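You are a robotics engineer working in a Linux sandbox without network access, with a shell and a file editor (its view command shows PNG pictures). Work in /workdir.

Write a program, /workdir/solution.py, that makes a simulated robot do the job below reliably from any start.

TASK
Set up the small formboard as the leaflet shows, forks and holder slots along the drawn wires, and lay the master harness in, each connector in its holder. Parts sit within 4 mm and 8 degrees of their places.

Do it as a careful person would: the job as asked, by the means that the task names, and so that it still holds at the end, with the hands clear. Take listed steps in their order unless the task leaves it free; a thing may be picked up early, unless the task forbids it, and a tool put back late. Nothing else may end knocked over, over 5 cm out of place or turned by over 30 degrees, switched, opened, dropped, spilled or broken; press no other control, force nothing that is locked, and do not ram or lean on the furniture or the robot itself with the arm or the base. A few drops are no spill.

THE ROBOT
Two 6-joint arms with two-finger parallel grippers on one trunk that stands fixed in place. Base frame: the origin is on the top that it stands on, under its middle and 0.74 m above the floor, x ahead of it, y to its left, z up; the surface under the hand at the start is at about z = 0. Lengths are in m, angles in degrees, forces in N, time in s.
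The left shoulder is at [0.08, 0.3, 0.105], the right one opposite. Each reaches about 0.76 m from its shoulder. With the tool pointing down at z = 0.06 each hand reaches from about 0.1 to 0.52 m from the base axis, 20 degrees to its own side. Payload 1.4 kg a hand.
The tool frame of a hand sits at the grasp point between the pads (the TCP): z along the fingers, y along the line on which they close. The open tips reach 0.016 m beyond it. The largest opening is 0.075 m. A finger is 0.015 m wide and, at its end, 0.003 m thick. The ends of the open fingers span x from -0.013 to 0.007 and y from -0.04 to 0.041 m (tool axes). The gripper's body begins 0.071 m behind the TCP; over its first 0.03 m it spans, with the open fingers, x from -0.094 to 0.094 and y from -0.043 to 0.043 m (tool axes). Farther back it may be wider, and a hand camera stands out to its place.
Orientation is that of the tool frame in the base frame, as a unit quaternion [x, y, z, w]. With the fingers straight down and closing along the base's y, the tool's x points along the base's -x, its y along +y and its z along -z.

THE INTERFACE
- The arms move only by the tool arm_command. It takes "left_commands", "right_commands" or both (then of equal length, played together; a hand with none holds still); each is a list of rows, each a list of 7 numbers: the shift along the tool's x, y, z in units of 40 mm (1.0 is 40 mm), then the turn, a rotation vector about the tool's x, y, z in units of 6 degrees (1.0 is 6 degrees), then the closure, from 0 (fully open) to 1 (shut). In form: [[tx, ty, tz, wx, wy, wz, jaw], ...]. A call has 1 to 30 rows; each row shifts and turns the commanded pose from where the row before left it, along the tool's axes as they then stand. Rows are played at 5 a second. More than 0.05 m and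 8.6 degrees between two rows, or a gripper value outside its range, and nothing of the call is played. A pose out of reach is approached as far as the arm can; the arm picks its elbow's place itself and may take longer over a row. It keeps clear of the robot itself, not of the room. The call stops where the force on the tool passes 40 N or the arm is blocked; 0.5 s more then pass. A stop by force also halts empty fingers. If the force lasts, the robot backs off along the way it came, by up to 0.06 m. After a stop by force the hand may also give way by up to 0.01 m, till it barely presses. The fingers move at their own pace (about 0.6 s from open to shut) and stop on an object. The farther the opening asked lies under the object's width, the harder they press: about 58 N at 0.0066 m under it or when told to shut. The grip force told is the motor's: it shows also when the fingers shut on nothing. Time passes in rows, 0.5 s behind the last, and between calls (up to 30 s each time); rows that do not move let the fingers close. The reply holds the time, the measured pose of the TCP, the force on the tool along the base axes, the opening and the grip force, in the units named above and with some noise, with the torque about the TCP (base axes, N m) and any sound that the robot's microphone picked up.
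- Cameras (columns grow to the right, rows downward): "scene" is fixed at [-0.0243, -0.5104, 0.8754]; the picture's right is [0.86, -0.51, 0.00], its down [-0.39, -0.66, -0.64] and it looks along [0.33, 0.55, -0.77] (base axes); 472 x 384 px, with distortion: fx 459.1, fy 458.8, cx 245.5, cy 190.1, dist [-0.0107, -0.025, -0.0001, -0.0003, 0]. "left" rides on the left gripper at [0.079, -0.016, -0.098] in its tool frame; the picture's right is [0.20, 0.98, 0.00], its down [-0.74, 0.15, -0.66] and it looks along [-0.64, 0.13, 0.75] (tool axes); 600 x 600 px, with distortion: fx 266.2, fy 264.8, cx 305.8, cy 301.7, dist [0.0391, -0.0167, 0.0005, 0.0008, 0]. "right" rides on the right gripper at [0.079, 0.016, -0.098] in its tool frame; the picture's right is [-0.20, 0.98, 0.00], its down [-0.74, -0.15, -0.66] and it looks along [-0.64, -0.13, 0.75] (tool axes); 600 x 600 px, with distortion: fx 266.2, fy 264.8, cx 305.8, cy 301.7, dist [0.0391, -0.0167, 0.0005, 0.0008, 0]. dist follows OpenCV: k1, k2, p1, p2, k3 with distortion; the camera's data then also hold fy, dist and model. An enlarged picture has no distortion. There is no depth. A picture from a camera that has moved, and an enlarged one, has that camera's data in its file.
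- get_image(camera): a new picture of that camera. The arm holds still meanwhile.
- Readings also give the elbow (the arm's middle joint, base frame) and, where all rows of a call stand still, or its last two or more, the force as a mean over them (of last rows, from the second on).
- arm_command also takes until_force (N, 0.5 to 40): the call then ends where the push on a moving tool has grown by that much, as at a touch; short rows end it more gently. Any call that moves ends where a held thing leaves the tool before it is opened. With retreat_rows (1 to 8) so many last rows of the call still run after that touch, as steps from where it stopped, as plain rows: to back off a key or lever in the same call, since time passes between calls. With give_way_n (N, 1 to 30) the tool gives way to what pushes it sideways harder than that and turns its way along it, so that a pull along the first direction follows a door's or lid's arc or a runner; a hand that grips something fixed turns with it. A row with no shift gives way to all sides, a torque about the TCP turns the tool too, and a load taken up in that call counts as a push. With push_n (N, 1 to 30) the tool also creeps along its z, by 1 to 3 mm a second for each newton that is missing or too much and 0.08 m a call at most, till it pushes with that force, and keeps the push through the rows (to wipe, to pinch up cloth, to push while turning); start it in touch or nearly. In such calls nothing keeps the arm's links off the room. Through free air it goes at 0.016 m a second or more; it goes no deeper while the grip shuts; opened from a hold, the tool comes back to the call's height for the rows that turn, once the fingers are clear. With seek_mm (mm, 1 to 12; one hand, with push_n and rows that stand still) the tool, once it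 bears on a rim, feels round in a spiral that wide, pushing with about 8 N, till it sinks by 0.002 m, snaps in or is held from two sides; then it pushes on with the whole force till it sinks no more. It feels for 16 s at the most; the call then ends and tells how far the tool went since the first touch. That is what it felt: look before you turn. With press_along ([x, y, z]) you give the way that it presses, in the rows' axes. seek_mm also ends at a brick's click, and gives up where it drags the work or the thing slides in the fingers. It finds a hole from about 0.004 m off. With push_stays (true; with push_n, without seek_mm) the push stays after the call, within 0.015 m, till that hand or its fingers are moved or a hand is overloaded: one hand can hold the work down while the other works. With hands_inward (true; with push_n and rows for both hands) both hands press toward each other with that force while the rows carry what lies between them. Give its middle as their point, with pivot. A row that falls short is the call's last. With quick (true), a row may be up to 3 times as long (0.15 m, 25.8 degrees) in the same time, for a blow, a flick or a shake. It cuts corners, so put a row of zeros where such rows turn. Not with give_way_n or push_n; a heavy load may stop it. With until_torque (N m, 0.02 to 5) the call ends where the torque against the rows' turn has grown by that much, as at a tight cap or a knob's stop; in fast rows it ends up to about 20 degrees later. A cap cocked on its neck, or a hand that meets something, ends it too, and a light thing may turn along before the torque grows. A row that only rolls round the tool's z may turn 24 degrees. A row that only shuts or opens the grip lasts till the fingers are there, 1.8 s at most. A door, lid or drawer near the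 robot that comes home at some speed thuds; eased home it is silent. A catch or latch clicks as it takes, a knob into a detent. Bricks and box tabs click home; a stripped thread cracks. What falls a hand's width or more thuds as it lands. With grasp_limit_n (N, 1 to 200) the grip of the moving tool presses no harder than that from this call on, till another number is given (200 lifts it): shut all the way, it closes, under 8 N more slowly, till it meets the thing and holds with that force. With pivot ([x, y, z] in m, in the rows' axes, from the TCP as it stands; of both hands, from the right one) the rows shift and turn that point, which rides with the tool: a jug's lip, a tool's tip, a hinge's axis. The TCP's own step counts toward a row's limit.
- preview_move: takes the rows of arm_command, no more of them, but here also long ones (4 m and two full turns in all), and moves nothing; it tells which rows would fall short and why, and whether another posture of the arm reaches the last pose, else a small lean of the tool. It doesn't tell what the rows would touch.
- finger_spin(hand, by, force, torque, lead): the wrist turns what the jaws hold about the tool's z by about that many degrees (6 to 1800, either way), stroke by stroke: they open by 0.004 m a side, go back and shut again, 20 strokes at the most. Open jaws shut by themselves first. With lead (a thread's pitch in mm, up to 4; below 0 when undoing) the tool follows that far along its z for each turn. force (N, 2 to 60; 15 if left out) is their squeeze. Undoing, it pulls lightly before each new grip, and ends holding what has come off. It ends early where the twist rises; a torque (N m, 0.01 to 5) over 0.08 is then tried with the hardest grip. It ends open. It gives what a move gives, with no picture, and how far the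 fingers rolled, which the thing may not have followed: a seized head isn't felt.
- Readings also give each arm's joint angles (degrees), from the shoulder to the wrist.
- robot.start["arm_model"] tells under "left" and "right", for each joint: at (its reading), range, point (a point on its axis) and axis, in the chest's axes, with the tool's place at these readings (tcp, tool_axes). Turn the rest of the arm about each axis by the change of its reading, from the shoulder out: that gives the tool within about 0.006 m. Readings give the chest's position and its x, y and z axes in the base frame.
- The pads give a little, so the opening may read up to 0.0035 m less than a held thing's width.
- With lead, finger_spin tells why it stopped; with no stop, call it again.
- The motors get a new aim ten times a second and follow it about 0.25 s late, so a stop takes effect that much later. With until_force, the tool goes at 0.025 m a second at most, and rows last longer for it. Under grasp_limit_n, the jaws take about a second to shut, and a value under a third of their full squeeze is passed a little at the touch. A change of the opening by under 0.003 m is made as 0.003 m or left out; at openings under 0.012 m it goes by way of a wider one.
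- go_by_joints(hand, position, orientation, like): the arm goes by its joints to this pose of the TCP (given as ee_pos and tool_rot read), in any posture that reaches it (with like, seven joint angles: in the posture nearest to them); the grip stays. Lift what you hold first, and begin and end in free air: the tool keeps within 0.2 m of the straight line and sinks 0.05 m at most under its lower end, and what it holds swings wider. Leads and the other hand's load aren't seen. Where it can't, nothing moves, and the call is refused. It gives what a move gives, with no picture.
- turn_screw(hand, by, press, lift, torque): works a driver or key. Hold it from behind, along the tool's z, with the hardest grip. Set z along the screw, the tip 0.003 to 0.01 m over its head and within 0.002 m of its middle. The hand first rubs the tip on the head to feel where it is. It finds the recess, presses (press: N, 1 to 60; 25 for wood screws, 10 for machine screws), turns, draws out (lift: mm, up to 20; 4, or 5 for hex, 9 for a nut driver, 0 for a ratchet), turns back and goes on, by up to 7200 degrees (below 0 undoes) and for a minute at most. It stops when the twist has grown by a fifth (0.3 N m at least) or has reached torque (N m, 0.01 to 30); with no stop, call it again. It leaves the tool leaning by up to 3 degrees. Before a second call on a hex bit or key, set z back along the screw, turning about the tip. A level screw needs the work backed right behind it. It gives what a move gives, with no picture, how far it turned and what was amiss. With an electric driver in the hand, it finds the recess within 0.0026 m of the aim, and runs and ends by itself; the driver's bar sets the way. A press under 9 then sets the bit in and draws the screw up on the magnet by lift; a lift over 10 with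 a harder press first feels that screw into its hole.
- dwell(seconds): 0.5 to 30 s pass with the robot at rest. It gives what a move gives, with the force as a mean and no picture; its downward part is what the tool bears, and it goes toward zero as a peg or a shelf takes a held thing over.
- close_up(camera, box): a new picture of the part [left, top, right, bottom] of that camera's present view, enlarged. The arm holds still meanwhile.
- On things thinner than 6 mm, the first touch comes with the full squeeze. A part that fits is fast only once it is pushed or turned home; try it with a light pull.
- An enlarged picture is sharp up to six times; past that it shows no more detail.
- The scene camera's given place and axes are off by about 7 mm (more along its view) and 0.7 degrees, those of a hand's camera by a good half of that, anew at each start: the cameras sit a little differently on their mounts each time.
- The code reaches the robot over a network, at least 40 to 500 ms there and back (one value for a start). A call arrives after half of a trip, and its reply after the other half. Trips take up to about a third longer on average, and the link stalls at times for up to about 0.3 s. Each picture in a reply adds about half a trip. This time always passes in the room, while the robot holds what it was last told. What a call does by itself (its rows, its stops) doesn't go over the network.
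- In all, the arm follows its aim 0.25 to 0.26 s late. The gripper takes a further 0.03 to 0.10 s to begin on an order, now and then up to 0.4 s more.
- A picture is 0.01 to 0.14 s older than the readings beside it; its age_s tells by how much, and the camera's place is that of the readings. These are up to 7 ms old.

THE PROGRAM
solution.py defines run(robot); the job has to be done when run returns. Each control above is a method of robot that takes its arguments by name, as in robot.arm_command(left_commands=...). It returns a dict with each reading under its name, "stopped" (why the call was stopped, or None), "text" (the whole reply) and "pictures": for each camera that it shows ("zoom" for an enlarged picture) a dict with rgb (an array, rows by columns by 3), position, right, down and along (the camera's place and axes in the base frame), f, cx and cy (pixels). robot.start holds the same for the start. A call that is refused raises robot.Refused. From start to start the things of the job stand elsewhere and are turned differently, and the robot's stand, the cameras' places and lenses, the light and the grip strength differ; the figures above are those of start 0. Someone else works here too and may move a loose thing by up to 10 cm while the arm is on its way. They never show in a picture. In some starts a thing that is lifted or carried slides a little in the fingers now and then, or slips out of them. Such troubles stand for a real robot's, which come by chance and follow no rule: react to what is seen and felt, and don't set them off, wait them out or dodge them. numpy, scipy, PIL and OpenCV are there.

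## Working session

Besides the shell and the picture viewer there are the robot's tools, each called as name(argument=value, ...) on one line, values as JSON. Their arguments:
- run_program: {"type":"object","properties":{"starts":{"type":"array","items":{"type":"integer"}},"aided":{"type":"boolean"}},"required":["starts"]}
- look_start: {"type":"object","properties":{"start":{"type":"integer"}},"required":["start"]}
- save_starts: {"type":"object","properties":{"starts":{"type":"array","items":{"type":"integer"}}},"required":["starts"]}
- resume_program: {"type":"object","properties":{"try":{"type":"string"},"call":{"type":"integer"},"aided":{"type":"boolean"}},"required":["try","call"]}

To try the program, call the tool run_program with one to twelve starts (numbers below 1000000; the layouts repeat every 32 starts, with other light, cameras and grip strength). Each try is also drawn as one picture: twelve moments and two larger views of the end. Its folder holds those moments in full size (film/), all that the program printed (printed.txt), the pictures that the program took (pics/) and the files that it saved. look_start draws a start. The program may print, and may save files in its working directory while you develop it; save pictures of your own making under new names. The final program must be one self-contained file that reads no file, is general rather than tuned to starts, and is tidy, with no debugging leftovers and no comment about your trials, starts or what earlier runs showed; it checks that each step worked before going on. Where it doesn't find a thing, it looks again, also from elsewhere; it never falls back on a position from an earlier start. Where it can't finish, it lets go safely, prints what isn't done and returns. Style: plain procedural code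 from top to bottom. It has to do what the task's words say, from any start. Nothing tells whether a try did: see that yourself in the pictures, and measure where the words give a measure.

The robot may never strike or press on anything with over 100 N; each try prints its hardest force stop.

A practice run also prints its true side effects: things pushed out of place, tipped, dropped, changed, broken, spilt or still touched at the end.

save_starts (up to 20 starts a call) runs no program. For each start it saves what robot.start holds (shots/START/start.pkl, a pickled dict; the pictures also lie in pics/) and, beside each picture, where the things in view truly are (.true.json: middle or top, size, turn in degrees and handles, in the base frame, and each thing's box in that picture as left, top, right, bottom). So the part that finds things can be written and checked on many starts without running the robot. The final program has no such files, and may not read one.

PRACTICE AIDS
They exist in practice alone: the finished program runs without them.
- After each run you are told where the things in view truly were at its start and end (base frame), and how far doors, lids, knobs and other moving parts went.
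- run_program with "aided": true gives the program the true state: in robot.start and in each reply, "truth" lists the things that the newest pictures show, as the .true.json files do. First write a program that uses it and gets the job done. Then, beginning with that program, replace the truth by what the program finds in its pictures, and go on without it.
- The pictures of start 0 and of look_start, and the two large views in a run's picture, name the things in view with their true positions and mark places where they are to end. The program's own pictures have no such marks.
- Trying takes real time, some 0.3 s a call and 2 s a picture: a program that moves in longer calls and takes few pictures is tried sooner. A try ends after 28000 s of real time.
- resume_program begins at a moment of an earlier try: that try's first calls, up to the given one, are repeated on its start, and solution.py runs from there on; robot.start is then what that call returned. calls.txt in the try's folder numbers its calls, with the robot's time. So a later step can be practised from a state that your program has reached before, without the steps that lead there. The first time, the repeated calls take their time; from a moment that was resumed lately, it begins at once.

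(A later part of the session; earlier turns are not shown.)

```bash
cd /workdir/dev; cat src/06_clear.py src/07_move.py
```

```text
# ---------------------------------------------------------------- keeping clear

ROBOT_BOXES = [box(np.eye(4), (-50, -50, 0), (50, 50, 42)), box(np.eye(4), (-36, -36, 0), (36, 36, 90)),
               box(shift(z=0.07) @ turn(Y, -20 * DEG), (-26, -26, 0), (26, 26, 700))]
TABLE = box(np.eye(4), (-2000, -2000, -100), (2000, 2000, 0))
ROOM = [box(np.eye(4), (745, -2000, 0), (900, 2000, 900)), box(np.eye(4), (-900, -900, 0), (900, -720, 900))]


def ball_row(start, end, radius, step):
    return [(*point, radius) for point in np.linspace(start, end, int(length(np.subtract(end, start)) / step) + 2)]


def finger_balls():
    """Balls (x, y, z, radius) that fill one finger whose inner face is at y = 0, and points on its edges."""
    balls, z = [], FINGER_Z[0] - 1.5
    while z > FINGER_Z[-1]:
        radius, back = np.interp(-z, -FINGER_Z, FINGER_THICK) / 2, np.interp(-z, -FINGER_Z, FINGER_BACK)
        step = max(4.0, 1.2 * radius)
        balls += ball_row((back + 1.4 * radius, radius, z), (FINGER_FRONT - radius, radius, z), radius, step)
        z -= step
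    for face, edge in itertools.product((0, 1), (FINGER_BACK, np.full(6, FINGER_FRONT))):
        corners = np.column_stack([edge, face * FINGER_THICK, FINGER_Z])
        balls += [ball for pair in zip(corners, corners[1:]) for ball in ball_row(*pair, 0.0, 8.0)]
    return np.unique(np.array(balls), axis=0) * MM


FINGER_BALLS = finger_balls()
PALM_BALLS = np.array([ball for y in (-34, -11, 11, 34) for ball in ball_row((-86, y, -77), (-2, y, -77), 15, 17)]
                      + ball_row((-44, 0, -105), (-44, 0, -175), 35, 20) + [(-84, 0, -100, 24)]
                      + ball_row((-10, 0, -122), (65, 0, -117), 14, 12)) * MM
LINK_BALLS = [np.array(rows) * MM for rows in (
    ball_row((0, 0, 110), (0, 0, 264), 48, 40),
    ball_row((-30, 0, 50), (0, 0, 252), 46, 40),
    ball_row((0, 0, 0), (0, 0, 74), 42, 40) + ball_row((-30, 0, 35), (-70, 0, 72), 46, 30))]


def hand_balls(arm):
    """The balls of a hand with its fingers shut, and how far each moves along y as they open."""
    cube = np.array(list(itertools.product((-6, 6), (-6, 6), (-20, -7)))) * MM
    camera = np.column_stack([carry(arm.mount, cube), np.full(8, 6.5 * MM)])
    balls = np.vstack([FINGER_BALLS, FINGER_BALLS * [1, -1, 1, 1], PALM_BALLS, camera])
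    return balls, np.concatenate([np.repeat([0.5, -0.5], len(FINGER_BALLS)), np.zeros(len(PALM_BALLS) + 8)])


def box_clearance(centres, radii, obstacles):
    """For each set of balls, how far it stays from the boxes (up to 30 mm; below zero inside)."""
    clearance = np.full(centres.shape[:-2], 0.03)
    centres = centres.astype(np.float32)
    low, high = (centres - radii[:, None]).min(-2) - 0.03, (centres + radii[:, None]).max(-2) + 0.03
    for obstacle in obstacles:
        middle, extent = obstacle.pose[:3, 3], np.abs(obstacle.pose[:3, :3]) @ obstacle.half
        near = np.all((middle + extent > low) & (middle - extent < high), -1)
        if near.any():
            local = np.abs((centres[near] - np.float32(middle)) @ np.float32(obstacle.pose[:3, :3]))
            x, y, z = np.moveaxis(local - np.float32(obstacle.half), -1, 0)
            outside = np.sqrt(np.maximum(x, 0) ** 2 + np.maximum(y, 0) ** 2 + np.maximum(z, 0) ** 2)
            distance = outside + np.minimum(np.maximum(np.maximum(x, y), z), 0)
            clearance[near] = np.minimum(clearance[near], (distance - radii).min(-1))
    return clearance


def arm_clearance(arm, joints, obstacles, opening, load=None):
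    """For each posture, how far the arm and what it carries (balls) stay from the boxes and from itself."""
    links = link_poses(arm.side, joints, arm.errors)
    hand, spreading = hand_balls(arm)
    if load is not None:
        hand, spreading = np.vstack([hand, load]), np.pad(spreading, (0, len(load)))
    centres = carry(links[3], hand[:, :3]) + spreading[:, None] * (links[3][:, :3, 1] * np.reshape(opening, (-1, 1)))[:, None]
    clearance = box_clearance(centres, hand[:, 3], obstacles)
    limbs = np.concatenate([carry(link, balls[:, :3]) for link, balls in zip(links, LINK_BALLS)], -2)
    others = [obstacle for obstacle in obstacles if getattr(obstacle, "side", None) != arm.side]
    clearance = np.minimum(clearance, box_clearance(limbs, np.vstack(LINK_BALLS)[:, 3], others))
    outer = (spreading == 0) | (np.arange(len(hand)) % 8 == 0)
    for link, (low, high) in zip(links, [((-42, -42, 0), (42, 42, 264)), ((-55, -36, 0), (30, 36, 215))]):
        own = box_clearance(carry(inverse(link), centres[:, outer]), hand[outer, 3], [box(np.eye(4), low, high)])
        clearance = np.minimum(clearance, own)
    return clearance


def base_boxes(arm):
    base = ARM_BASE[arm.side] @ shift(*arm.errors[BASE_TWIST][:2], -0.105)
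    boxes = [box(base, (-39, -103, 0), (39, 103, 16)), box(base, (-46, -50, 0), (56, 50, 145))]
    for obstacle in boxes:
        obstacle.side = arm.side
    return boxes


def arm_boxes(arm, joints):
    upper, fore, wrist, tool = link_poses(arm.side, joints, arm.errors)
    return [box(upper, (-55, -55, 0), (55, 55, 315)), box(fore, (-85, -50, -40), (50, 50, 300)),
            box(wrist, (-115, -50, -40), (50, 50, 120)), box(tool, (-105, -75, -170), (15, 75, 25)),
            box(tool, (0, -40, -140), (110, 40, -85))]


def plate_boxes(job):
    return [box(pose, (-half[0], -half[1], -top), (*half, 0))
            for pose, half, top in ((job.board, BOARD_HALF, BOARD_TOP), (job.block, BLOCK_HALF, BLOCK_TOP))
            if pose is not None]


def leaflet_boxes(job):
    """The leaflet and its stand; as long as it isn't found, all the room where it may be."""
    if job.leaflet is None:
        return [box(shift(0.48) @ turn(Y, 90 * DEG - LEAFLET_SLOPE), (0, -300, 0), (200, 600, 310))]
    half = LEAFLET_WIDTH / 2 + 3
    return [box(job.leaflet @ turn(X, LEAFLET_SLOPE), (-half, 0, -25), (half, LEAFLET_HEIGHT + 8, 3)),
            box(job.leaflet, (-half, 0, 0), (half, LEAFLET_DEPTH + 3, 7)),
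            box(job.leaflet, (-half + 20, 120, 0), (half - 20, LEAFLET_DEPTH + 3, 220))]


def standing_boxes(job, arm):
    """What stands tall around an arm: the leaflet and the rest of the robot."""
    other = job.arms["left" if arm.side == "right" else "right"]
    return ROBOT_BOXES + base_boxes(arm) + base_boxes(other) + arm_boxes(other, other.joints) + leaflet_boxes(job)


def thing_boxes(things):
    return [box(thing.pose, low, high) for thing in things for low, high in KINDS[thing.kind].boxes]


def obstacles_for(job, arm, without=()):
    things = [thing for thing in job.things if not any(thing is other for other in without)]
    return [TABLE] + ROOM + standing_boxes(job, arm) + plate_boxes(job) + thing_boxes(things)


def airspace_for(job, arm):
    """Obstacles for travel: the hand also keeps above anything that could stand on the table."""
    ceiling = 64 if arm.calibrated else 82
    tall = [thing for thing in job.things if thing.pose[2, 3] > 0.018]
    return [box(np.eye(4), (-2000, -2000, -100), (2000, 2000, ceiling))] + ROOM + standing_boxes(job, arm) + thing_boxes(tall)


# ---------------------------------------------------------------- moving

TRAVEL_MARGIN = 5 * MM


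def play(job, arm, rows, **options):
    """Play rows (twists of the tool) with the arm's present opening; return why it stopped, if it did."""
    closure = float(np.clip(1 - arm.opening / FULL_OPENING, 0, 1)) if arm.load is None else 1.0
    rows = [[*(row[:3] / 0.04).tolist(), *(row[3:] / (6 * DEG)).tolist(), closure] for row in np.array(rows)]
    for first in range(0, len(rows), 30):
        job.reply = job.robot.arm_command(**{arm.side + "_commands": rows[first:first + 30]}, **options)
        arm.joints = solve_joints(arm.side, read_tool(job.reply, arm.side), NO_ERRORS)
        if job.reply["stopped"]:
            return job.reply["stopped"]
    return None


def rows_through(arm, postures, speed):
    """Rows that lead along a dense list of postures, at a share of the top speed and with soft ends."""
    poses = tool_pose(arm.side, postures, NO_ERRORS)
    distance, angle = pose_gap(poses[:-1], poses[1:])
    effort = np.max([distance / 0.04, angle / (7 * DEG), np.abs(np.diff(postures, axis=0)).max(1) / (10 * DEG)], 0)
    progress = np.concatenate([[0], np.cumsum(effort + 1e-9)])
    count = int(np.ceil(progress[-1] / speed + 1.0))
    pace = np.cumsum(np.minimum(1, np.minimum(np.arange(count) + 1, count - np.arange(count)) / 2))
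    stops = np.concatenate([[0], pace / pace[-1] * progress[-1]])
    joints = np.column_stack([np.interp(stops, progress, column) for column in postures.T])
    poses = tool_pose(arm.side, joints, NO_ERRORS)
    return list(to_twist(inverse(poses[:-1]) @ poses[1:]))


def joint_line(*postures):
    legs = [np.linspace(a, b, int(np.abs(b - a).max() / (2 * DEG)) + 2)[1:] for a, b in zip(postures, postures[1:])]
    return np.vstack([postures[0]] + legs)


def straight_line(arm, goal, start=None):
    """The postures that take the tool straight to a pose."""
    start = tool_of(arm) if start is None else start
    twist = to_twist(inverse(start) @ goal)
    count = int(max(length(twist[:3]) / (4 * MM), length(twist[3:]) / (2 * DEG))) + 2
    return joints_for(arm, start @ from_twist(np.outer(np.linspace(0, 1, count), twist)))


def follow(job, arm, poses, speed=0.35, **options):
    """Take the tool along straight lines through poses; return why it stopped, if it did."""
    path = np.vstack([arm.joints] + [straight_line(arm, goal, start)[1:] for start, goal in zip([None, *poses], poses)])
    if joint_room(path).min() < -3 * DEG:
        return "out of reach"
    return play(job, arm, rows_through(arm, path, speed) + [np.zeros(6)], **options)


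def settle(job, arm, goal, tolerance=0.7 * MM):
    """Make up for what the soft joints have left between the tool and its goal; return what is left."""
    for _ in range(3):
        distance, angle = pose_gap(tool_of(arm), goal)
        if distance + 0.04 * angle < tolerance + 0.3 * MM or follow(job, arm, [goal]):
            break
    return pose_gap(tool_of(arm), goal)[0]


def load_balls(arm):
    if arm.load is None:
        return None
    balls = KINDS[arm.load.kind].balls
    return np.column_stack([carry(arm.load.in_hand, balls[:, :3]), balls[:, 3]])


def find_path(job, arm, goal, obstacles):
    """Postures from the present one to the goal that keep clear, or come no nearer than the ends are."""
    def clearance(postures):
        return arm_clearance(arm, postures, obstacles, max(arm.opening, job.reply[arm.side + "_width"]), load_balls(arm))

    def is_free(*corners):
        path = joint_line(*corners)
        from_start, from_goal = np.abs(path - arm.joints).max(1), np.abs(path - goal).max(1)
        needed = np.minimum(TRAVEL_MARGIN, np.minimum(ends[0] + 0.03 * from_start, ends[1] + 0.03 * from_goal) - MM)
        return all(np.all(clearance(path[part]) >= needed[part]) for part in (np.s_[2::4], np.s_[:]))

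    def raised(joints):
        return [np.clip(joints + np.array([0, -lift, -lift * fold, lift * (1 + fold) / 2, 0, 0]) * DEG,
                        JOINTS_LOW, JOINTS_HIGH) for lift, fold in ((8, 0), (10, 1), (22, 0), (8, 3), (40, -0.4))]

    ends = clearance(np.array([arm.joints, goal]))
    if is_free(arm.joints, goal):
        return joint_line(arm.joints, goal)
    starts = [joints for joints in raised(arm.joints) if is_free(arm.joints, joints)] + [arm.joints]
    goals = [joints for joints in raised(goal) if is_free(joints, goal)] + [goal]
    for first, last in itertools.product(starts, goals):
        if is_free(first, last):
            return joint_line(arm.joints, first, last, goal)
    for attempt in range(300):
        first, last = starts[job.random.integers(len(starts))], goals[job.random.integers(len(goals))]
        between = (first + last) / 2 + job.random.normal(0, (15 + attempt / 6) * DEG, 6)
        between = np.clip(between, JOINTS_LOW, JOINTS_HIGH)
        if 95 * DEG < between[1:4].sum() < 235 * DEG and is_free(first, between, last):
            return joint_line(arm.joints, first, between, last, goal)
    return None


def travel(job, arm, goal, obstacles=None):
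    """Go to a posture through free air; return whether the arm got there."""
    path = find_path(job, arm, goal, airspace_for(job, arm) if obstacles is None else obstacles)
    if path is None:
        return False
    stopped = play(job, arm, rows_through(arm, path, 1.0 if arm.load is None else 0.7) + [np.zeros(6)] * 2)
    return not stopped and pose_gap(tool_of(arm), tool_of(arm, goal))[0] < 0.015


def set_opening(job, arm, opening, **options):
    arm.opening = opening
    play(job, arm, [np.zeros(6)] * 3, **options)
    return job.reply[arm.side + "_width"]


def park(job, arm):
    outward = 1 if arm.side == "left" else -1
    goal = np.array([20 * outward, -35, 110, 80, 0, 0]) * DEG
    return np.abs(arm.joints - goal).max() < 5 * DEG or travel(job, arm, goal)


def use_arm(job, arm):
    """Make room for an arm by parking the other one."""
    for other in job.arms.values():
        if other is not arm and other.load is None:
            park(job, other)


# ---------------------------------------------------------------- choosing viewpoints

def viewpoints(job, arm, point, distances=(0.16, 0.3), count=1500):
    """Free postures from which the camera sees a point clear of the fingers, with the ways to the camera."""
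    draw = job.random.uniform
    rays = unit(np.column_stack([draw(-0.45, 0.45, count), draw(-0.85, -0.3, count), np.ones(count)]))
    bearing = np.arctan2(*(point - ARM_BASE[arm.side][:3, 3])[1::-1])
    tools = (turn(Z, bearing + draw(-115, 115, count) * DEG) @ turn(Y, draw(120, 205, count) * DEG)
             @ turn(X, draw(-35, 35, count) * DEG))
    aims = carry(mount_of(arm), rays * draw(*distances, count)[:, None])
    tools[:, :3, 3] = point - np.einsum("nij,nj->ni", tools[:, :3, :3], aims)
    joints = joints_for(arm, tools)
    eyes = (tools @ mount_of(arm))[:, :3, 3]
    keep = (joint_room(joints) > 2 * DEG) & (unit(eyes - point)[:, 2] > 0.5)
    keep &= ~sight_blocked(eyes, point + 0.01 * UP, standing_boxes(job, arm))
    joints, eyes = joints[keep], eyes[keep]
    keep = arm_clearance(arm, joints, airspace_for(job, arm), arm.opening, load_balls(arm)) > TRAVEL_MARGIN + 3 * MM
    return joints[keep], eyes[keep] - point


def joint_travel(arm, joints):
    return np.abs((joints - arm.joints) * [2, 2, 2, 1, 1, 1]).max(-1)


def go_to_best(job, arm, postures, costs):
    """Travel to the cheapest posture that can be reached; return its index, or None."""
    for index in np.argsort(costs)[:4]:
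        if travel(job, arm, postures[index]):
            return index
    return None
```

```bash
cd /workdir/dev; cat src/08_calibrate.py src/09_survey.py
```

```text
# ---------------------------------------------------------------- calibrating on the board

MARKED = ("red", "orange", "yellow", "green", "fork")
FLAT = [0, 1, 5]
VIEW_NOISE = spread(0.4 * MM, 0.1 * DEG)


def plate_view(job, picture, obstacles=()):
    """A picture made ready for fitting the board or the block, with all that stands before them left out."""
    hidden = gripper_mask(picture, 3 * MM if picture.arm.calibrated else 8 * MM)
    load = picture.arm.load
    if load is not None:
        hidden |= outline(picture, inverse(mount_of(picture.arm)) @ load.in_hand, KINDS[load.kind].shape.pieces,
                          4 * MM * picture.f / 0.125)
    return edge_view(picture, -np.log(balanced(picture).min(2) + 25), hidden, obstacles)


def colour_blobs(picture):
    """The kinds and the middle pixels of the patches that have the colour of a mark."""
    in_sight = ~gripper_mask(picture, 5 * MM)
    kinds, middles = [], []
    for kind in MARKED:
        mask = (in_sight & (colour_signal(picture, kind) > 0.4)).astype(np.uint8)
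        for contour in cv2.findContours(mask, cv2.RETR_EXTERNAL, cv2.CHAIN_APPROX_SIMPLE)[0]:
            moments = cv2.moments(cv2.convexHull(contour))
            if moments["m00"] > 60:
                kinds.append(kind)
                middles.append((moments["m10"] / moments["m00"], moments["m01"] / moments["m00"]))
    return np.array(kinds), np.array(middles)


def board_guesses(picture):
    """Poses of the board that put its marks on patches of their colours, the best first."""
    kinds, pixels = colour_blobs(picture)
    if len(kinds) < 4:
        return []
    marks = np.array([(x, y, 0) for kind, x, y, _ in PLACES if kind in MARKED]) * MM
    same = np.array([kinds == place[0] for place in PLACES if place[0] in MARKED])
    spots = point_at_height(picture, pixels, BOARD_TOP * MM)
    poses = []
    for turned in turn(Z, np.arange(0, 360, 5) * DEG):
        poses += [shift(*(spots[blob] - carry_point(turned, marks[mark]))) @ turned for mark, blob in np.argwhere(same)]
    poses = np.array(poses)
    gaps = np.where(same, length(carry(poses, marks)[:, :, None] - spots), 1).min(2)
    poses = poses[np.argsort(-np.exp(-(gaps / 0.018) ** 2).sum(1))[:25]]
    to_camera, stiffness, rated = inverse(camera_of(picture)), np.linalg.inv(spread(0.02, 5 * DEG)), []
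    nudges = from_twist(np.vstack([np.zeros(6), 1e-5 * np.eye(6)]))
    for first in poses:
        pose = first
        for scale in (30, 20, 12, 8, 5):
            seen = project(picture, carry(to_camera @ pose @ nudges, marks))
            distance = np.where(same, length(seen[0][:, None] - pixels), 1e4)
            miss = (pixels[distance.argmin(1)] - seen[0]).ravel()
            weight = np.exp(-(distance.min(1) / scale) ** 2)
            jacobian = (seen[1:] - seen[0]).reshape(6, -1).T / 1e-5
            weighted = jacobian.T * np.repeat(weight, 2) / 4
            pull = weighted @ miss + stiffness @ to_twist(inverse(pose) @ first)
            pose = pose @ from_twist(np.linalg.solve(weighted @ jacobian + stiffness, pull))
        rated.append((weight.sum(), pose))
    return [pose for score, pose in sorted(rated, key=lambda pair: -pair[0])[:3] if score > 3]


def find_board(job, picture):
    """Fit the board in a picture without relying on where it is thought to be."""
    view = plate_view(job, picture)
    for guess in board_guesses(picture):
        fit = fit_shape([view], BOARD, guess, spread(0.02, 5 * DEG), (12, 9, 7, 5, 4, 3, 2, 2))
        if fit.match > 0.82 and fit.count > 150:
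            return fit
    return None


def bare_colours(job, picture):
    """The colours that a picture shows on the bare parts of the board."""
    bare = np.array([(x, y, 0) for x in range(-170, 171, 10) for y in (-25, 22, 100)]) * MM
    pixels = project(picture, carry(inverse(camera_of(picture)) @ job.board, bare))
    colours = sample(np.where(gripper_mask(picture, 8 * MM)[..., None], np.nan, picture.rgb).astype(np.float32),
                     pixels[None], np.nan)[0]
    return colours[np.isfinite(colours).all(1)]


def add_sighting(job, picture, plate, fit):
    """Keep how a camera saw the board or the block, for calibration."""
    local = inverse(camera_of(picture)) @ fit.pose
    to_plate = twist_map(inverse(local) @ shift(z=0.15))
    covariance = np.linalg.inv(fit.information / 4 + np.linalg.inv(spread(0.05, 10 * DEG)))
    covariance = covariance + to_plate @ VIEW_NOISE @ to_plate.T
    job.sightings.append(Record(arm=picture.arm, joints=picture.joints, plate=plate, from_plate=inverse(local),
                                whiten=np.linalg.inv(np.linalg.cholesky(covariance))))


def camera_jacobian(arm, joints):
    """How the camera's pose, in its own axes, changes with each of the arm's errors."""
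    errors = arm.errors + np.vstack([NO_ERRORS, 1e-6 * np.eye(len(NO_ERRORS))])
    cameras = tool_pose(arm.side, joints[:, None], errors) @ arm.mount @ from_twist(errors[:, CAMERA_TWIST])
    return cameras[:, 0], np.swapaxes(to_twist(inverse(cameras[:, :1]) @ cameras[:, 1:]), 1, 2) / 1e-6


def calibrate(job):
    """Find the errors of both arms and the poses of the board and the block that best explain all sightings."""
    count = len(NO_ERRORS)
    spans = {"left": np.s_[:count], "right": np.s_[count:2 * count], "board": np.s_[-6:-3], "block": np.s_[-3:]}
    stiffness = 1 / np.concatenate([ERROR_SIZES, ERROR_SIZES, np.ones(6)]) ** 2
    for _ in range(4):
        normal = np.diag(stiffness)
        pull = -stiffness * np.concatenate([job.arms["left"].errors, job.arms["right"].errors, np.zeros(6)])
        for arm in job.arms.values():
            sightings = [sighting for sighting in job.sightings if sighting.arm is arm]
            if not sightings:
                continue
            cameras, slopes = camera_jacobian(arm, np.array([sighting.joints for sighting in sightings]))
            for sighting, camera, slope in zip(sightings, cameras, slopes):
                local = inverse(camera) @ getattr(job, sighting.plate)
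                miss = sighting.whiten @ to_twist(sighting.from_plate @ local)
                jacobian = np.zeros((6, len(stiffness)))
                jacobian[:, spans[arm.side]] = -sighting.whiten @ twist_map(inverse(local)) @ slope
                jacobian[:, spans[sighting.plate]] = sighting.whiten[:, FLAT]
                sighting.miss = length(miss)
                weight = 1 / np.sqrt(1 + miss @ miss / 16)
                normal += weight * jacobian.T @ jacobian
                pull -= weight * jacobian.T @ miss
        step = np.linalg.solve(normal, pull)
        for side, arm in job.arms.items():
            arm.errors = arm.errors + step[spans[side]]
            arm.doubt = np.linalg.inv(normal)[spans[side], spans[side]]
        for plate in ("board", "block"):
            if getattr(job, plate) is not None:
                x, y, angle = step[spans[plate]]
                setattr(job, plate, getattr(job, plate) @ shift(x, y) @ turn(Z, angle))


def laid_flat(pose, height):
    return shift(pose[0, 3], pose[1, 3], height) @ turn(Z, heading(pose))


def calibrate_arm(job, arm):
    """Look at the board from the postures that tell most about the arm; return whether that worked."""
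    use_arm(job, arm)
    colours = []
    for attempt in range(24):
        spot = [0.33, job.random.uniform(-0.1, 0.3), 0] if job.board is None else carry_point(
            job.board, [job.random.uniform(-0.15, 0.15), job.random.uniform(-0.05, 0.05), 0])
        postures, _ = viewpoints(job, arm, np.array(spot), (0.14, 0.32) if colours else (0.25, 0.34), 800)
        if len(postures) == 0:
            continue
        slopes = camera_jacobian(arm, postures)[1]
        news = np.linalg.slogdet(VIEW_NOISE + slopes @ arm.doubt @ np.swapaxes(slopes, 1, 2))[1]
        if go_to_best(job, arm, postures, 0.3 * joint_travel(arm, postures) - news) is None:
            continue
        picture = take_picture(job, arm)
        fit = find_board(job, picture)
        if fit is None:
            continue
        if job.board is None:
            job.board = laid_flat(fit.pose, BOARD_TOP * MM)
        add_sighting(job, picture, "board", fit)
        calibrate(job)
        job.pictures.append(picture)
        colours.append(bare_colours(job, picture))
        if len(colours) == 10:
            break
    arm.calibrated = len(colours) >= 6
    if arm.calibrated:
        arm.gain = CREAM / np.median(np.vstack(colours), 0)
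    return arm.calibrated


# ---------------------------------------------------------------- surveying the table

TABLE_X, TABLE_Y = (-0.04, 0.70), (-0.56, 0.82)
MAP_STEP = 4 * MM
MAP_X, MAP_Y = np.arange(*TABLE_X, MAP_STEP), np.arange(*TABLE_Y, MAP_STEP)


def map_points(height):
    return np.dstack(np.broadcast_arrays(MAP_X[:, None], MAP_Y, height))


def screens(job, picture):
    """The boxes that hide the table in a picture: the robot as it stood, and the leaflet once found."""
    boxes = ROBOT_BOXES + ([] if job.leaflet is None else leaflet_boxes(job))
    for side, arm in job.arms.items():
        boxes = boxes + base_boxes(arm) + arm_boxes(arm, picture.postures[side])[:3 if arm is picture.arm else 5]
    return boxes


def seen_pixels(job, picture, points, obstacles=()):
    """The pixels of points, and which of them the picture shows from near enough and steeply enough."""
    camera = camera_of(picture)
    local = carry(inverse(camera), points)
    pixels = project(picture, local)
    depth = depth_map(picture, screens(job, picture) + list(obstacles)) * ~gripper_mask(picture, 4 * MM)
    shown = (0.02 < local[..., 2]) & (local[..., 2] < sample(depth, pixels))
    return pixels, shown & (length(local) < 0.55) & (camera[2, 3] - points[..., 2] > 0.45 * length(local))


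def survey(job, arm, wanted):
    """Take pictures till each spot in the arm's sight has been seen from so many sides."""
    def worth(ways):
        """How much a look along these ways adds to what has been seen of each spot."""
        news = np.min([np.ones(ways.shape[:-1])] + [np.where(shown, length(unit(ways) - way) / 0.35, 1)
                                                    for way, shown in looks], 0)
        return news * ramp(length(ways), 0.47, -0.16) * ramp(unit(ways)[..., 2], 0.55, 0.2)

    def note(picture):
        ways, shown = camera_of(picture)[:3, 3] - spots, seen_pixels(job, picture, spots, plate_boxes(job))[1]
        need[:] = np.maximum(need - shown * worth(ways), 0)
        looks.append((unit(ways), shown))

    use_arm(job, arm)
    spots = map_points(0.027)[4::8, 4::8].reshape(-1, 3)
    spots = spots[(spots[:, 1] > 0) == (arm.side == "left")]
    need, looks = np.where(spots[:, 1] > 0.33, wanted / 2, wanted), []
    for picture in job.pictures:
        note(picture)
    aims = spots[job.random.permutation(len(spots))[:60]]
    postures = np.vstack([viewpoints(job, arm, aim, (0.22, 0.36), 150)[0] for aim in aims])
    postures = postures[job.random.permutation(len(postures))[:500]]
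    cameras = tool_of(arm, postures) @ mount_of(arm)
    local, eyes = carry(inverse(cameras), spots), cameras[:, None, :3, 3]
    in_view = (np.abs(local[..., 0]) < local[..., 2]) & (np.abs(local[..., 1] / local[..., 2] + 0.6) < 0.45)
    in_view &= ~sight_blocked(eyes, spots, ROBOT_BOXES + base_boxes(arm) + leaflet_boxes(job) * (job.leaflet is not None))
    for _ in range(14):
        gains = (in_view * np.minimum(worth(eyes - spots), need)).sum(1)
        if gains.max() < 12:
            break
        index = go_to_best(job, arm, postures, -gains / (3 + joint_travel(arm, postures)))
        if index is not None:
            job.pictures.append(take_picture(job, arm))
            note(job.pictures[-1])
            need[in_view[index] & ~looks[-1][1]] /= 2


def table_map(job, height):
    """Seen from above: 1 where the pictures show bare table, -1 where they show white or grey."""
    total, count = 0, 0.5
    for picture in job.pictures:
        pixels, shown = seen_pixels(job, picture, map_points(height))
        signal = colour_signal(picture, "table") - colour_signal(picture, "pale")
        total, count = total + shown * sample(signal, pixels), count + shown
    return (total / count).astype(np.float32)


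def map_values(chart, poses, points):
    spots = (carry(poses, np.array(points) * MM)[..., :2] - [MAP_X[0], MAP_Y[0]]) / MAP_STEP
    return np.concatenate([sample(chart, part[..., ::-1]) for part in np.array_split(spots, len(spots) // 20000 + 1)])


def fit_outline(job, shape, pose, freedom, inside):
    """Refine a pose on all wide pictures; None unless they show the shape."""
    views = [edge_view(picture, colour_signal(picture, inside), gripper_mask(picture, 3 * MM),
                       screens(job, picture) + plate_boxes(job)) for picture in job.pictures]
    fit = fit_shape(views, shape, pose, freedom, (8, 5, 3, 2), noise=spread(MM, 0.1 * DEG))
    return fit.pose if fit.match > 0.35 and fit.count > 200 else None


def find_block(job):
    """Look for the grey fixture block; the job can be done without it, if less easily."""
    chart = table_map(job, BLOCK_TOP * MM)
    on_board = np.abs(carry(inverse(job.board), map_points(0.0))[..., :2]) < np.multiply(BOARD_HALF, MM) + 0.005
    chart[on_board.all(-1)] = 1
    x, y, angle = grid(np.arange(0.15, 0.56, 0.006), np.arange(-0.5, 0.6, 0.006), np.arange(-90, 90, 5) * DEG)
    poses = shift(x, y, BLOCK_TOP * MM) @ turn(Z, angle)
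    poses = poses[map_values(chart, poses, [(u, v, 0) for u in (-110, 110) for v in (-60, 60)]).max(1) < 0]
    if len(poses) == 0:
        return
    rim = np.array([(u, v, 0) for u in np.linspace(-1, 1, 9) for v in np.linspace(-1, 1, 9) if max(abs(u), abs(v)) == 1])
    inside, outside = (map_values(chart, poses, rim * (np.add((*BLOCK_HALF, 0), gap))).mean(1) for gap in (-6, 9))
    freedom = spread([6 * MM, 6 * MM, 1e-5], [1e-5, 1e-5, 2 * DEG])
    job.block = fit_outline(job, BLOCK, poses[np.argmax(outside - inside)], freedom, "pale")
    for picture in job.pictures if job.block is not None else []:
        fit = fit_shape([plate_view(job, picture, screens(job, picture))], BLOCK, job.block, spread(3 * MM, DEG), (4, 3, 2))
        if fit.match > 0.75 and fit.count > 150:
            add_sighting(job, picture, "block", fit)
    calibrate(job)


def find_leaflet(job):
    """Find the foot of the leaflet, which stands behind the board."""
    chart = table_map(job, 0.003)
    x, y, angle = grid(np.arange(0.15, 0.3, 0.004), np.arange(-0.2, 0.2, 0.005), np.arange(-16, 17, 2) * DEG)
    poses = laid_flat(job.board, 0.0) @ shift(y, x) @ turn(Z, angle)
    half = LEAFLET_WIDTH / 2
    along = np.linspace(8 - half, half - 8, 16)
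    inside = map_values(chart, poses, [(u, 8, 0) for u in along]).mean(1)
    outside = map_values(chart, poses, [(u, -6, 0) for u in along]).mean(1)
    beside = map_values(chart, poses, [(u, 8, 0) for u in (-half - 12, half + 12)]).mean(1)
    lean = turn(X, LEAFLET_SLOPE)
    freedom = twist_map(inverse(lean)) @ spread([8 * MM, 6 * MM, 1e-5], [1e-5, 1e-5, 2 * DEG]) @ twist_map(inverse(lean)).T
    face = fit_outline(job, LEAFLET, poses[np.argmax(outside + beside / 3 - inside)] @ lean, freedom, "table")
    job.leaflet = None if face is None else laid_flat(face, 0.0)


def on_plate(points, pose, half, margin=0.0):
    if pose is None:
        return np.zeros(np.shape(points)[:-1], bool)
    return np.all(np.abs(carry(inverse(pose), points)[..., :2]) < np.multiply(half, MM) + margin, -1)


def find_table(job):
    """Mark on the map how far the table reaches."""
    bare = cv2.morphologyEx((table_map(job, 0.0) > 0.5).astype(np.uint8), cv2.MORPH_OPEN, np.ones((5, 5), np.uint8))
    job.table = np.zeros(bare.shape, np.uint8)
    if bare.any():
        cv2.fillConvexPoly(job.table, cv2.convexHull(cv2.findNonZero(bare)), 1)


def colour_votes(job, kinds):
    """For each kind, height and spot of the map: the share of the pictures that show its colour there."""
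    points = np.array([map_points(height * MM) for height in (7, 20, 31, 42)], np.float32)
    hits, counts = np.zeros((2, len(kinds)) + points.shape[:-1], np.float32)
    for picture in job.pictures:
        pixels, shown = seen_pixels(job, picture, points, plate_boxes(job))
        to_camera = inverse(camera_of(picture))
        for index, kind in enumerate(kinds):
            known = outline(picture, to_camera @ job.board, mark_pieces(kind), 2)
            if kind == "white":
                known |= grown(depth_map(picture, screens(job, picture)) < 9, 3)
            for thing in job.things:
                if thing.kind in (kind, "harness") or (thing.kind, kind) == ("yellow", "post"):
                    known |= outline(picture, to_camera @ thing.pose, KINDS[thing.kind].shape.pieces, 3)
            counted = shown * sample(np.float32(~known), pixels)
            hits[index] += counted * sample(colour_signal(picture, kind), pixels)
            counts[index] += counted
    return points, hits / (counts + 0.8) * job.table


def colour_spots(job, kinds):
    """For each kind, the points at which the pictures agree on its colour, the surest first."""
    points, votes = colour_votes(job, kinds)
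    spots = {}
    for kind, layers in zip(kinds, votes):
        blur = 1.6 if kind in HOLDERS else 0.7
        layers, spots[kind] = np.array([cv2.GaussianBlur(layer, (0, 0), blur) for layer in layers]), []
        while layers.max() > 0.25 and len(spots[kind]) < 14:
            near = length(points - points[np.unravel_index(layers.argmax(), layers.shape)]) < 0.027
            weights = np.maximum(layers[near] - 0.6 * layers.max(), 0)
            spots[kind].append(Record(point=weights @ points[near] / weights.sum(), votes=layers.max()))
            layers[length((points - spots[kind][-1].point)[..., :2]) < 0.025] = 0
            layers[near] = 0
    return spots


def harness_guess(job):
    """The pose of the harness on the table that best explains the map, or None."""
    chart = np.minimum(1 - table_map(job, HARNESS_ON_TABLE), 1) * job.table
    chart[on_plate(map_points(0.0), job.board, BOARD_HALF, 0.015) | on_plate(map_points(0.0), job.block, BLOCK_HALF, 0.01)] = 0
    chart = cv2.GaussianBlur(chart, (0, 0), 0.8) - cv2.GaussianBlur(chart, (0, 0), 5)
    points, best = KINDS["harness"].balls[:, :3], (0.2, None)
    for turned in turn(Z, np.arange(0, 360, 2) * DEG):
        stencil = np.zeros((101, 101), np.float32)
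        np.add.at(stencil, tuple(np.round(carry(turned, points)[:, :2].T / MAP_STEP).astype(int) + 50), 1 / len(points))
        _, score, _, (column, row) = cv2.minMaxLoc(cv2.filter2D(chart, -1, stencil, borderType=cv2.BORDER_CONSTANT))
        if score > best[0]:
            best = score, shift(MAP_X[row], MAP_Y[column], HARNESS_ON_TABLE) @ turned
    return best[1]
```

```bash
cd /workdir/dev; cat src/10_inspect.py src/11_plan.py src/19_main.py
```

```text
# ---------------------------------------------------------------- looking at a part

def look_closely(job, arm, point, earlier, obstacles, size=0.09):
    """An enlarged picture of a point from a clear line of sight that differs from the earlier ones."""
    postures, ways = viewpoints(job, arm, point, (0.14, 0.36))
    ring = point + 0.012 * np.array([(1, 0, 0), (-1, 0, 0), (0, 1, 0), (0, -1, 0), (0, 0, 0.5)])
    hidden = sight_blocked((point + ways)[:, None], ring, obstacles).mean(1)
    costs = 6 * hidden + 8 * length(ways) + 3 * np.abs(unit(ways)[:, 2] - 0.85) + 0.35 * joint_travel(arm, postures)
    for picture in earlier:
        costs += 5 * np.maximum(0.8 - length(unit(ways) - unit(camera_of(picture)[:3, 3] - point)), 0)
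    return None if go_to_best(job, arm, postures, costs) is None else take_picture(job, arm, point, size)


def part_view(job, picture, kind, point, others=()):
    """A picture made ready for fitting a part near a point, with a coarse chart of where its colour is."""
    signal, hidden = colour_signal(picture, kind), gripper_mask(picture, 2 * MM)
    view = edge_view(picture, signal, hidden, screens(job, picture) + plate_boxes(job) + thing_boxes(others))
    to_camera = inverse(view.camera)
    depth = carry_point(to_camera, point)[2]
    hidden = hidden | (depth_map(picture, view.obstacles) < depth - 0.012)
    for thing in others:
        if thing.kind == kind:
            hidden |= outline(picture, to_camera @ thing.pose, KINDS[kind].shape.body, 2)
    hidden |= outline(picture, to_camera @ job.board, mark_pieces(kind), 2)
    if kind == "white":
        hidden |= depth_map(picture, leaflet_boxes(job)) < 9
    view.shrink = depth / picture.f / (1.2 * MM)
    view.chart = cv2.resize(np.where(hidden, 0, 2 * signal - 1).astype(np.float32), None,
                            fx=view.shrink, fy=view.shrink, interpolation=cv2.INTER_AREA)
    return view


def mark_pieces(kind):
    """The marks on the board that could be taken for a part of this kind."""
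    alike = ("post", "yellow") if kind in ("post", "yellow") else (kind,)
    halves = {"fork": (9, 14), "post": (11, 11)}
    return [carry(shift(x * MM, y * MM) @ turn(Z, angle * DEG), loft((0, -u, u, -v, v)))
            for name, x, y, angle in PLACES if name in alike for u, v in [halves.get(name, (22, 20))]]


def chart_overlap(view, kind, poses, slack):
    """For each pose, the most colour that its silhouette covers when slid a little, and the pixel of its middle."""
    to_camera = inverse(view.camera) @ poses
    middles = project(view, carry_point(to_camera, KINDS[kind].middle))
    anchor = np.round((middles[0] + 0.5) * view.shrink - 0.5)
    pieces = [((project(view, carry(to_camera, piece)) + 0.5) * view.shrink - 0.5 - anchor + 32) * 8
              for piece in KINDS[kind].blob]
    patch = cv2.warpAffine(view.chart, np.column_stack([np.eye(2), 32 + slack - anchor]), (65 + 2 * slack,) * 2)
    scores, slides = [], []
    for index in range(len(poses)):
        mask = np.zeros((65, 65), np.float32)
        for piece in pieces:
            cv2.fillConvexPoly(mask, cv2.convexHull(piece[index].round().astype(np.int32)), 1, shift=3)
        _, score, _, slide = cv2.minMaxLoc(cv2.matchTemplate(patch, mask, cv2.TM_CCORR))
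        scores.append(score)
        slides.append(slide)
    return np.array(scores), middles + (np.array(slides) - slack) / view.shrink


def part_guesses(views, kind, point, count):
    """Poses of a part near a point whose silhouettes best cover its colour in all views."""
    turns, middle = KINDS[kind].turns, KINDS[kind].middle
    poses = shift(*point) @ turns @ shift(*-middle)
    normal, pull, scores, lines = np.tile(0.02 * np.eye(3), (len(poses), 1, 1)), 0.02 * point, 0, []
    for view in views:
        score, pixels = chart_overlap(view, kind, poses, 14)
        ways = unit(pixel_rays(view, pixels) @ view.camera[:3, :3].T)
        across = np.eye(3) - ways[:, :, None] * ways[:, None]
        normal, pull, scores = normal + across, pull + across @ view.camera[:3, 3], scores + score
        lines.append((across, view.camera[:3, 3]))
    middles = np.linalg.solve(normal, pull[..., None])[..., 0]
    for across, eye in lines:
        scores = scores - 12 * length(np.einsum("nij,nj->ni", across, middles - eye)) / MM
    poses = shift(*middles.T) @ turns @ shift(*-middle)
    upright = turns[:, 2, 2] > 0.99
    chosen = []
    for index in np.argsort(-scores - 0.06 * upright * scores.max()):
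        if len(chosen) < count and all(pose_gap(poses[index], poses[other])[1] > 24 * DEG for other in chosen):
            chosen.append(index)
    spins = {1: (0, 180), 2: (0,), 4: (0, 30, 60)}[KINDS[kind].symmetry]
    return [poses[index] @ turn(Z, spin * DEG) for index in chosen for spin in spins]


def fit_part(views, kind, guess, covariance, reaches):
    """Fit a part and rate the fit: by the edges that it explains and by the colour that it covers."""
    fit = fit_shape(views, KINDS[kind].shape, guess, covariance, reaches, noise=spread(0.7 * MM, 0.15 * DEG))
    fit.cover = sum(chart_overlap(sight.view, kind, sight.pose[None], 1)[0][0] for sight in fit.sights)
    fit.score = fit.cover + 2 * fit.count * fit.match
    return fit


def find_part(views, kind, point):
    """The best fit of a part near a point, however it may stand or lie."""
    guesses = part_guesses(views, kind, point, 3 if kind == "post" else 10)
    fits = [fit_part(views, kind, guess, spread(4 * MM, 15 * DEG), (20, 14, 9, 6)) for guess in guesses]
    fits = sorted(fits, key=lambda fit: -fit.score)[:4]
    guesses = [fit.pose for fit in fits] + [fits[0].pose @ turn(Z, spin * DEG) for spin in (90, 180, 270) if kind in HOLDERS]
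    fits = [fit_part(views, kind, guess, spread(4 * MM, 15 * DEG), (14, 9, 6, 4, 3, 2)) for guess in guesses]
    return max(fits, key=lambda fit: fit.score)


def middle_of(thing):
    return carry_point(thing.pose, KINDS[thing.kind].middle)


def others_than(job, thing):
    return [other for other in job.things if other is not thing]


def holes(job):
    """The holes in which a part may wait: each as its plate and its pose on that plate."""
    return ([("block", shift(x * MM, y * MM)) for x, y in BLOCK_HOLES if job.block is not None]
            + [("board", shift(x * MM, y * MM)) for x, y in SPARE_HOLES])


def at_rest(job, kind, pose):
    """A measured pose, set right by what is known of resting: upright in a hole, or touching the table."""
    tilt = np.arccos(np.clip(pose[2, 2], -1, 1))
    for plate, hole in holes(job) + [("board", shift(x * MM, y * MM)) for _, x, y, _ in PLACES]:
        seat = getattr(job, plate) @ hole
        if tilt < 5 * DEG and length(seat[:3, 3] - pose[:3, 3]) < 4 * MM:
            return seat @ turn(Z, np.round(heading(inverse(seat) @ pose) / (90 * DEG)) * 90 * DEG)
    if tilt < 4 * DEG and pose[2, 3] < (PEG_LENGTH + 6) * MM:
        return laid_flat(pose, PEG_LENGTH * MM)
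    lowest = carry(pose, np.vstack(KINDS[kind].shape.pieces))[:, 2].min()
    return shift(z=-lowest) @ pose if lowest < 3 * MM else pose


def is_convincing(fit, kind):
    return fit.match > 0.5 and fit.cover > len(fit.sights) * {"fork": 170, "post": 110}.get(kind, 300)


def nearest_arms(job, point):
    return sorted(job.arms.values(), key=lambda arm: length(point - ARM_BASE[arm.side][:3, 3]))


def inspect(job, kind, point, arms=None):
    """Look at a point from several sides; return the part of this kind that is there, or None."""
    pictures, fit = [], None
    for arm in arms or nearest_arms(job, point):
        use_arm(job, arm)
        for _ in range(3):
            picture = look_closely(job, arm, point, pictures, plate_boxes(job) + thing_boxes(job.things))
            if picture is None:
                break
            pictures.append(picture)
            views = [part_view(job, picture, kind, point, job.things) for picture in pictures]
            if all((view.chart > 0).sum() < 40 for view in views):
                return None
            if len(views) > 1:
                fit = find_part(views, kind, point)
                if is_convincing(fit, kind) and fit.match > 0.6:
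                    break
        if fit is not None:
            break
    if fit is None or not is_convincing(fit, kind):
        return None
    thing = Record(kind=kind, pose=at_rest(job, kind, fit.pose), place=None, moves=0)
    if all(length(middle_of(thing) - middle_of(other)) > 0.011 for other in job.things if other.kind != "harness"):
        job.things.append(thing)
        return thing
    return None


def harness_view(job, picture, obstacles):
    """A picture made ready for fitting the harness: its tubes are black, and its connectors have edges."""
    return edge_view(picture, colour_signal(picture, "harness"), gripper_mask(picture, 2 * MM), obstacles)


def find_harness(job):
    """Find the harness on the table from the wide pictures."""
    guess = harness_guess(job)
    if guess is not None:
        views = [harness_view(job, picture, screens(job, picture) + plate_boxes(job)) for picture in job.pictures]
        fit = fit_shape(views, KINDS["harness"].shape, guess, spread([4 * MM, 4 * MM, MM], [0.3 * DEG, 0.3 * DEG, 2 * DEG]),
                        (6, 4, 3, 2), noise=spread(MM, 0.1 * DEG))
        if fit.match > 0.3 and fit.count > 150:
            job.things.append(Record(kind="harness", pose=laid_flat(fit.pose, HARNESS_ON_TABLE), place=None, moves=0))


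def missing_kinds(job):
    """The kinds of all things that haven't been found, once for each."""
    missing = [place[0] for place in PLACES] + ["harness"]
    for thing in job.things + [arm.load for arm in job.arms.values() if arm.load is not None]:
        missing.remove(thing.kind)
    return missing


def find_missing(job):
    """Inspect the spots at which the wide pictures show the colour of something that is missing."""
    if "harness" in missing_kinds(job):
        find_harness(job)
    for group in (HOLDERS + ["fork"], ["post"]):
        kinds = [kind for kind in group if kind in missing_kinds(job)]
        spots = colour_spots(job, kinds) if kinds else {}
        for _ in range(4):
            missing = missing_kinds(job)
            batch = [(kind, spots[kind].pop(0).point) for kind in kinds for _ in range(missing.count(kind)) if spots[kind]]
            for kind, point in sorted(batch, key=lambda spot: np.arctan2(spot[1][1], spot[1][0] + 0.2)):
                if all(length(point - middle_of(thing)) > 0.015 for thing in job.things):
                    inspect(job, kind, point)


# ---------------------------------------------------------------- planning a move

LIFTS = np.array([0, 10, 22, 38, 55, 72]) * MM
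LEAST_GAP, LEAST_CLEARANCE = 3.5 * MM, 1.2 * MM
EXTRA_MOVE, UNKNOWN_WAY_ON = 2.5, 12.0


def way_up(tools):
    """The poses through which the tool leaves a grasp: straight up, and then backward too."""
    ways = np.repeat(tools[..., None, :, :], len(LIFTS), -3)
    ways[..., 2, 3] += LIFTS
    ways[..., :2, 3] -= 0.7 * np.maximum(LIFTS - 0.038, 0)[:, None] * ways[..., :2, 2]
    return ways


def stance_clearance(arm, tools, widths, gap, obstacles):
    """How clear the arm stays at each grasp and on its way there, and the room left in its joints."""
    joints = joints_for(arm, way_up(tools))
    room = joint_room(joints).min(1)
    clearance = np.where(room > 0, 0.03, -1.0)
    for step, opened in [(0, 1), (0, 0), (1, 0)] + [(step, 1) for step in range(1, len(LIFTS))]:
        alive = np.flatnonzero(clearance > 0)
        for part in np.array_split(alive, len(alive) // 400 + 1) if len(alive) else []:
            clearance[part] = np.minimum(clearance[part], arm_clearance(
                arm, joints[part, step], obstacles, widths[part] + 2 * gap * opened))
    return clearance, room


def stance_costs(arm, poses, holds, obstacles):
    """What it costs to stand at each of a thing's poses with each hold; infinite where that can't be."""
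    tools = (poses[:, None] @ holds.poses).reshape(-1, 4, 4)
    widths, costs = np.tile(holds.widths, len(poses)), np.full(len(tools), np.inf)
    likely = (tools[:, 2, 2] < -0.3) & (np.abs(tools[:, 2, 1]) < 0.85)
    likely[likely] = joint_room(joints_for(arm, tools[likely])) > 0
    if likely.any():
        clearance, room = stance_clearance(arm, tools[likely], widths[likely], LEAST_GAP, obstacles)
        costs[likely] = np.where(clearance < LEAST_CLEARANCE, np.inf, 2.5 * np.maximum(1 - clearance / 0.008, 0) ** 2
                                 + np.maximum(1 - room / (8 * DEG), 0) + 2 * np.abs(tools[likely, 2, 1]))
    return costs.reshape(len(poses), len(holds.poses))


def some_of(holds, chosen):
    return Record(poses=holds.poses[chosen], widths=holds.widths[chosen], costs=holds.costs[chosen])


def holds_at(arm, pose, holds, obstacles):
    """Those of the holds that an arm can take on a thing at this pose, with that cost added."""
    costs = holds.costs + stance_costs(arm, pose[None], holds, obstacles)[0]
    return some_of(Record(poses=holds.poses, widths=holds.widths, costs=costs), np.isfinite(costs))


def varied(holds, count):
    """A few of the holds: cheap ones that differ from each other."""
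    costs, chosen = holds.costs.copy(), []
    while len(chosen) < min(count, len(costs)):
        chosen.append(costs.argmin())
        distance, angle = pose_gap(holds.poses[chosen[-1]], holds.poses)
        costs += 3 * np.exp(-(distance / 0.007) ** 2 - (angle / (16 * DEG)) ** 2)
        costs[chosen[-1]] = np.inf
    return some_of(holds, np.array(chosen, int))


def hole_stops(job, thing, plate, hole, count):
    """The ways in which a thing can sit in a hole, as stops: each has a plate and a pose on it."""
    return [Record(plate=plate, pose=hole @ turn(Z, 2 * np.pi * index / count), place=None, cost=0.0)
            for index in range(count)]


def place_stops(job, thing, place):
    kind, x, y, angle = place
    pose = shift(x * MM, y * MM, HARNESS_ON_BOARD * (kind == "harness")) @ turn(Z, angle * DEG)
    stops = hole_stops(job, thing, "board", pose, KINDS[kind].symmetry)
    for stop in stops:
        stop.place = place
    return stops


def stop_poses(job, stops):
    return np.array([stop.pose if stop.plate is None else getattr(job, stop.plate) @ stop.pose for stop in stops])


def has_room(kind, poses, obstacles, margin):
    """Whether a thing at each pose would keep this far from everything but what it rests on."""
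    balls = KINDS[kind].balls
    return box_clearance(carry(poses, balls[:, :3]), balls[:, 3], obstacles) > margin


def on_table(job, kind, poses):
    inland = cv2.erode(job.table, np.ones((15, 15), np.uint8), borderValue=0).astype(np.float32)
    return map_values(inland, poses, KINDS[kind].balls[::6, :3] / MM).min(1) > 0.5


def floor_obstacles(job, thing):
    bases = [obstacle for arm in job.arms.values() for obstacle in base_boxes(arm)]
    return ROBOT_BOXES + bases + leaflet_boxes(job) + plate_boxes(job) + thing_boxes(others_than(job, thing))


def waiting_stops(job, thing):
    """Where a thing can wait to be grasped anew: a part in a free hole, the harness on the table."""
    if thing.kind == "harness":
        x, y, angle = grid(np.arange(0.2, 0.46, 0.06), np.arange(-0.4, 0.7, 0.05), np.arange(0, 360, 20) * DEG)
        poses = shift(x, y, HARNESS_ON_TABLE) @ turn(Z, angle)
        poses = poses[on_table(job, "harness", poses) & has_room("harness", poses, floor_obstacles(job, thing), 0.02)]
        return [Record(plate=None, pose=pose, place=None, cost=2 * length(pose[:3, 3] - thing.pose[:3, 3])) for pose in poses]
    stops = [stop for plate, hole in holes(job) for stop in hole_stops(job, thing, plate, hole, 4)]
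    poses = stop_poses(job, stops)
    free = has_room(thing.kind, poses, thing_boxes(others_than(job, thing)), 0.012)
    for stop in stops:
        stop.cost = 0.5 * (stop.plate == "board")
    return [stop for stop, pose, fits in zip(stops, poses, free) if fits and length(pose[:3, 3] - thing.pose[:3, 3]) > 0.01]


def lying_stops(job, thing, spins):
    """Free spots on the table where a part could lie with its peg pointing away from an arm."""
    corners, stops = np.vstack(KINDS[thing.kind].shape.pieces), []
    for arm in job.arms.values():
        bearing, reach, swing = grid(np.arange(-100, 101, 8) * DEG, np.arange(0.2, 0.56, 0.04), np.array([-45, 0, 45]) * DEG)
        spots = shift(*ARM_BASE[arm.side][:2, 3]) @ turn(Z, bearing) @ shift(reach) @ turn(Z, swing)
        runway = np.array([(x, y, 0.0) for x in (0.02, -0.02, -0.06, -0.1, -0.14) for y in (-0.015, 0.015)])
        clearance = box_clearance(carry(spots, runway), np.full(len(runway), 0.012), floor_obstacles(job, thing))
        costs = 100 * (0.03 - clearance) + 2 * length(spots[:, :3, 3] - thing.pose[:3, 3]) + np.abs(swing) / 2
        costs[(clearance < 0.005) | ~on_table(job, thing.kind, spots)] = np.inf
        for index, spin in itertools.product(np.argsort(costs)[:12], spins):
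            pose = spots[index] @ turn(Y, -90 * DEG) @ turn(Z, spin) @ shift(*-KINDS[thing.kind].middle)
            if np.isfinite(costs[index]):
                stops.append(Record(plate=None, pose=shift(z=-carry(pose, corners)[:, 2].min()) @ pose, place=None,
                                    cost=costs[index], arm=arm))
    return stops


def cheapest_move(job, thing, options, stops, onward=0.0):
    """The cheapest of the options (an arm and its holds) that takes a thing to one of the stops, or None."""
    best = None
    for arm, holds in options if stops else []:
        costs = holds.costs + stance_costs(arm, stop_poses(job, stops), holds, obstacles_for(job, arm, [thing]))
        costs = costs + np.reshape(onward + np.array([stop.cost for stop in stops]), (-1, 1))
        if costs.size and costs.min() < (np.inf if best is None else best.cost):
            stop, hold = np.unravel_index(costs.argmin(), costs.shape)
            best = Record(thing=thing, arm=arm, grasp=holds.poses[hold], width=holds.widths[hold], stop=stops[stop],
                          cost=costs.min())
    return best


def pick_options(job, thing):
    return [(arm, holds_at(arm, thing.pose, KINDS[thing.kind].grasps, obstacles_for(job, arm, [thing])))
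            for arm in job.arms.values()]


def move_by_waiting_stop(job, thing, options, place):
    """The best move to a stop from which the thing can go on to its place."""
    stops = waiting_stops(job, thing)
    onward = np.full(len(stops), UNKNOWN_WAY_ON)
    for arm in job.arms.values() if stops else []:
        obstacles = obstacles_for(job, arm, [thing])
        for goal in stop_poses(job, place_stops(job, thing, place)[:1 if thing.kind == "post" else 2]):
            holds = varied(holds_at(arm, goal, KINDS[thing.kind].grasps, obstacles), 10)
            costs = holds.costs + stance_costs(arm, stop_poses(job, stops), holds, obstacles)
            onward = np.minimum(onward, costs.min(1, initial=np.inf))
    options = [(arm, varied(holds, 30)) for arm, holds in options]
    return cheapest_move(job, thing, options, stops, onward + EXTRA_MOVE * (1 + thing.moves))


def move_by_lying_stop(job, thing, options):
    """The best move that lays a part down where it can be grasped so as to stand it up."""
    options = [(arm, varied(holds, 12)) for arm, holds in options]
    spins = {round(np.arctan2(pose[0, 1], pose[1, 1]) / DEG) % 180 for _, holds in options for pose in holds.poses}
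    stops = lying_stops(job, thing, np.array([spin + flip for spin in spins for flip in (0, 180)]) * DEG)
    grasps = KINDS[thing.kind].grasps
    steep = some_of(grasps, np.abs(grasps.poses[:, 2, 2] + np.cos(40 * DEG)) < 0.01)
    onward = [holds_at(stop.arm, stop.pose, some_of(steep, np.abs((stop.pose @ steep.poses)[:, 2, 1]) < 0.1),
                       obstacles_for(job, stop.arm, [thing])).costs.min(initial=np.inf) for stop in stops]
    return cheapest_move(job, thing, options, stops, np.array(onward) + UNKNOWN_WAY_ON + EXTRA_MOVE * (1 + thing.moves))


def plan_move(job, thing, options, places):
    """The next move for a thing: straight to one of the places if that is good enough, else to a stop."""
    if not any(len(holds.costs) for _, holds in options):
        return None
    moves = [cheapest_move(job, thing, options, [stop for place in places for stop in place_stops(job, thing, place)])]
    least = min(holds.costs.min(initial=np.inf) for _, holds in options)
    if moves[0] is None or moves[0].cost > least + 1.5 + EXTRA_MOVE * (1 + thing.moves):
        moves.append(move_by_waiting_stop(job, thing, options, places[0]))
    if not any(moves) and thing.kind != "harness":
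        moves.append(move_by_lying_stop(job, thing, options))
    return min(filter(None, moves), key=lambda move: move.cost, default=None)


# ---------------------------------------------------------------- the job

def new_job(robot):
    return Record(robot=robot, reply=robot.start, arms={side: new_arm(robot.start, side) for side in SIDES},
                  random=np.random.default_rng(0), board=None, block=None, leaflet=None, table=None,
                  things=[], sightings=[], pictures=[])


def run(robot):
    job = new_job(robot)
    for arm in job.arms.values():
        if not calibrate_arm(job, arm):
            print("Nothing is done: the board wasn't found.")
            return
```

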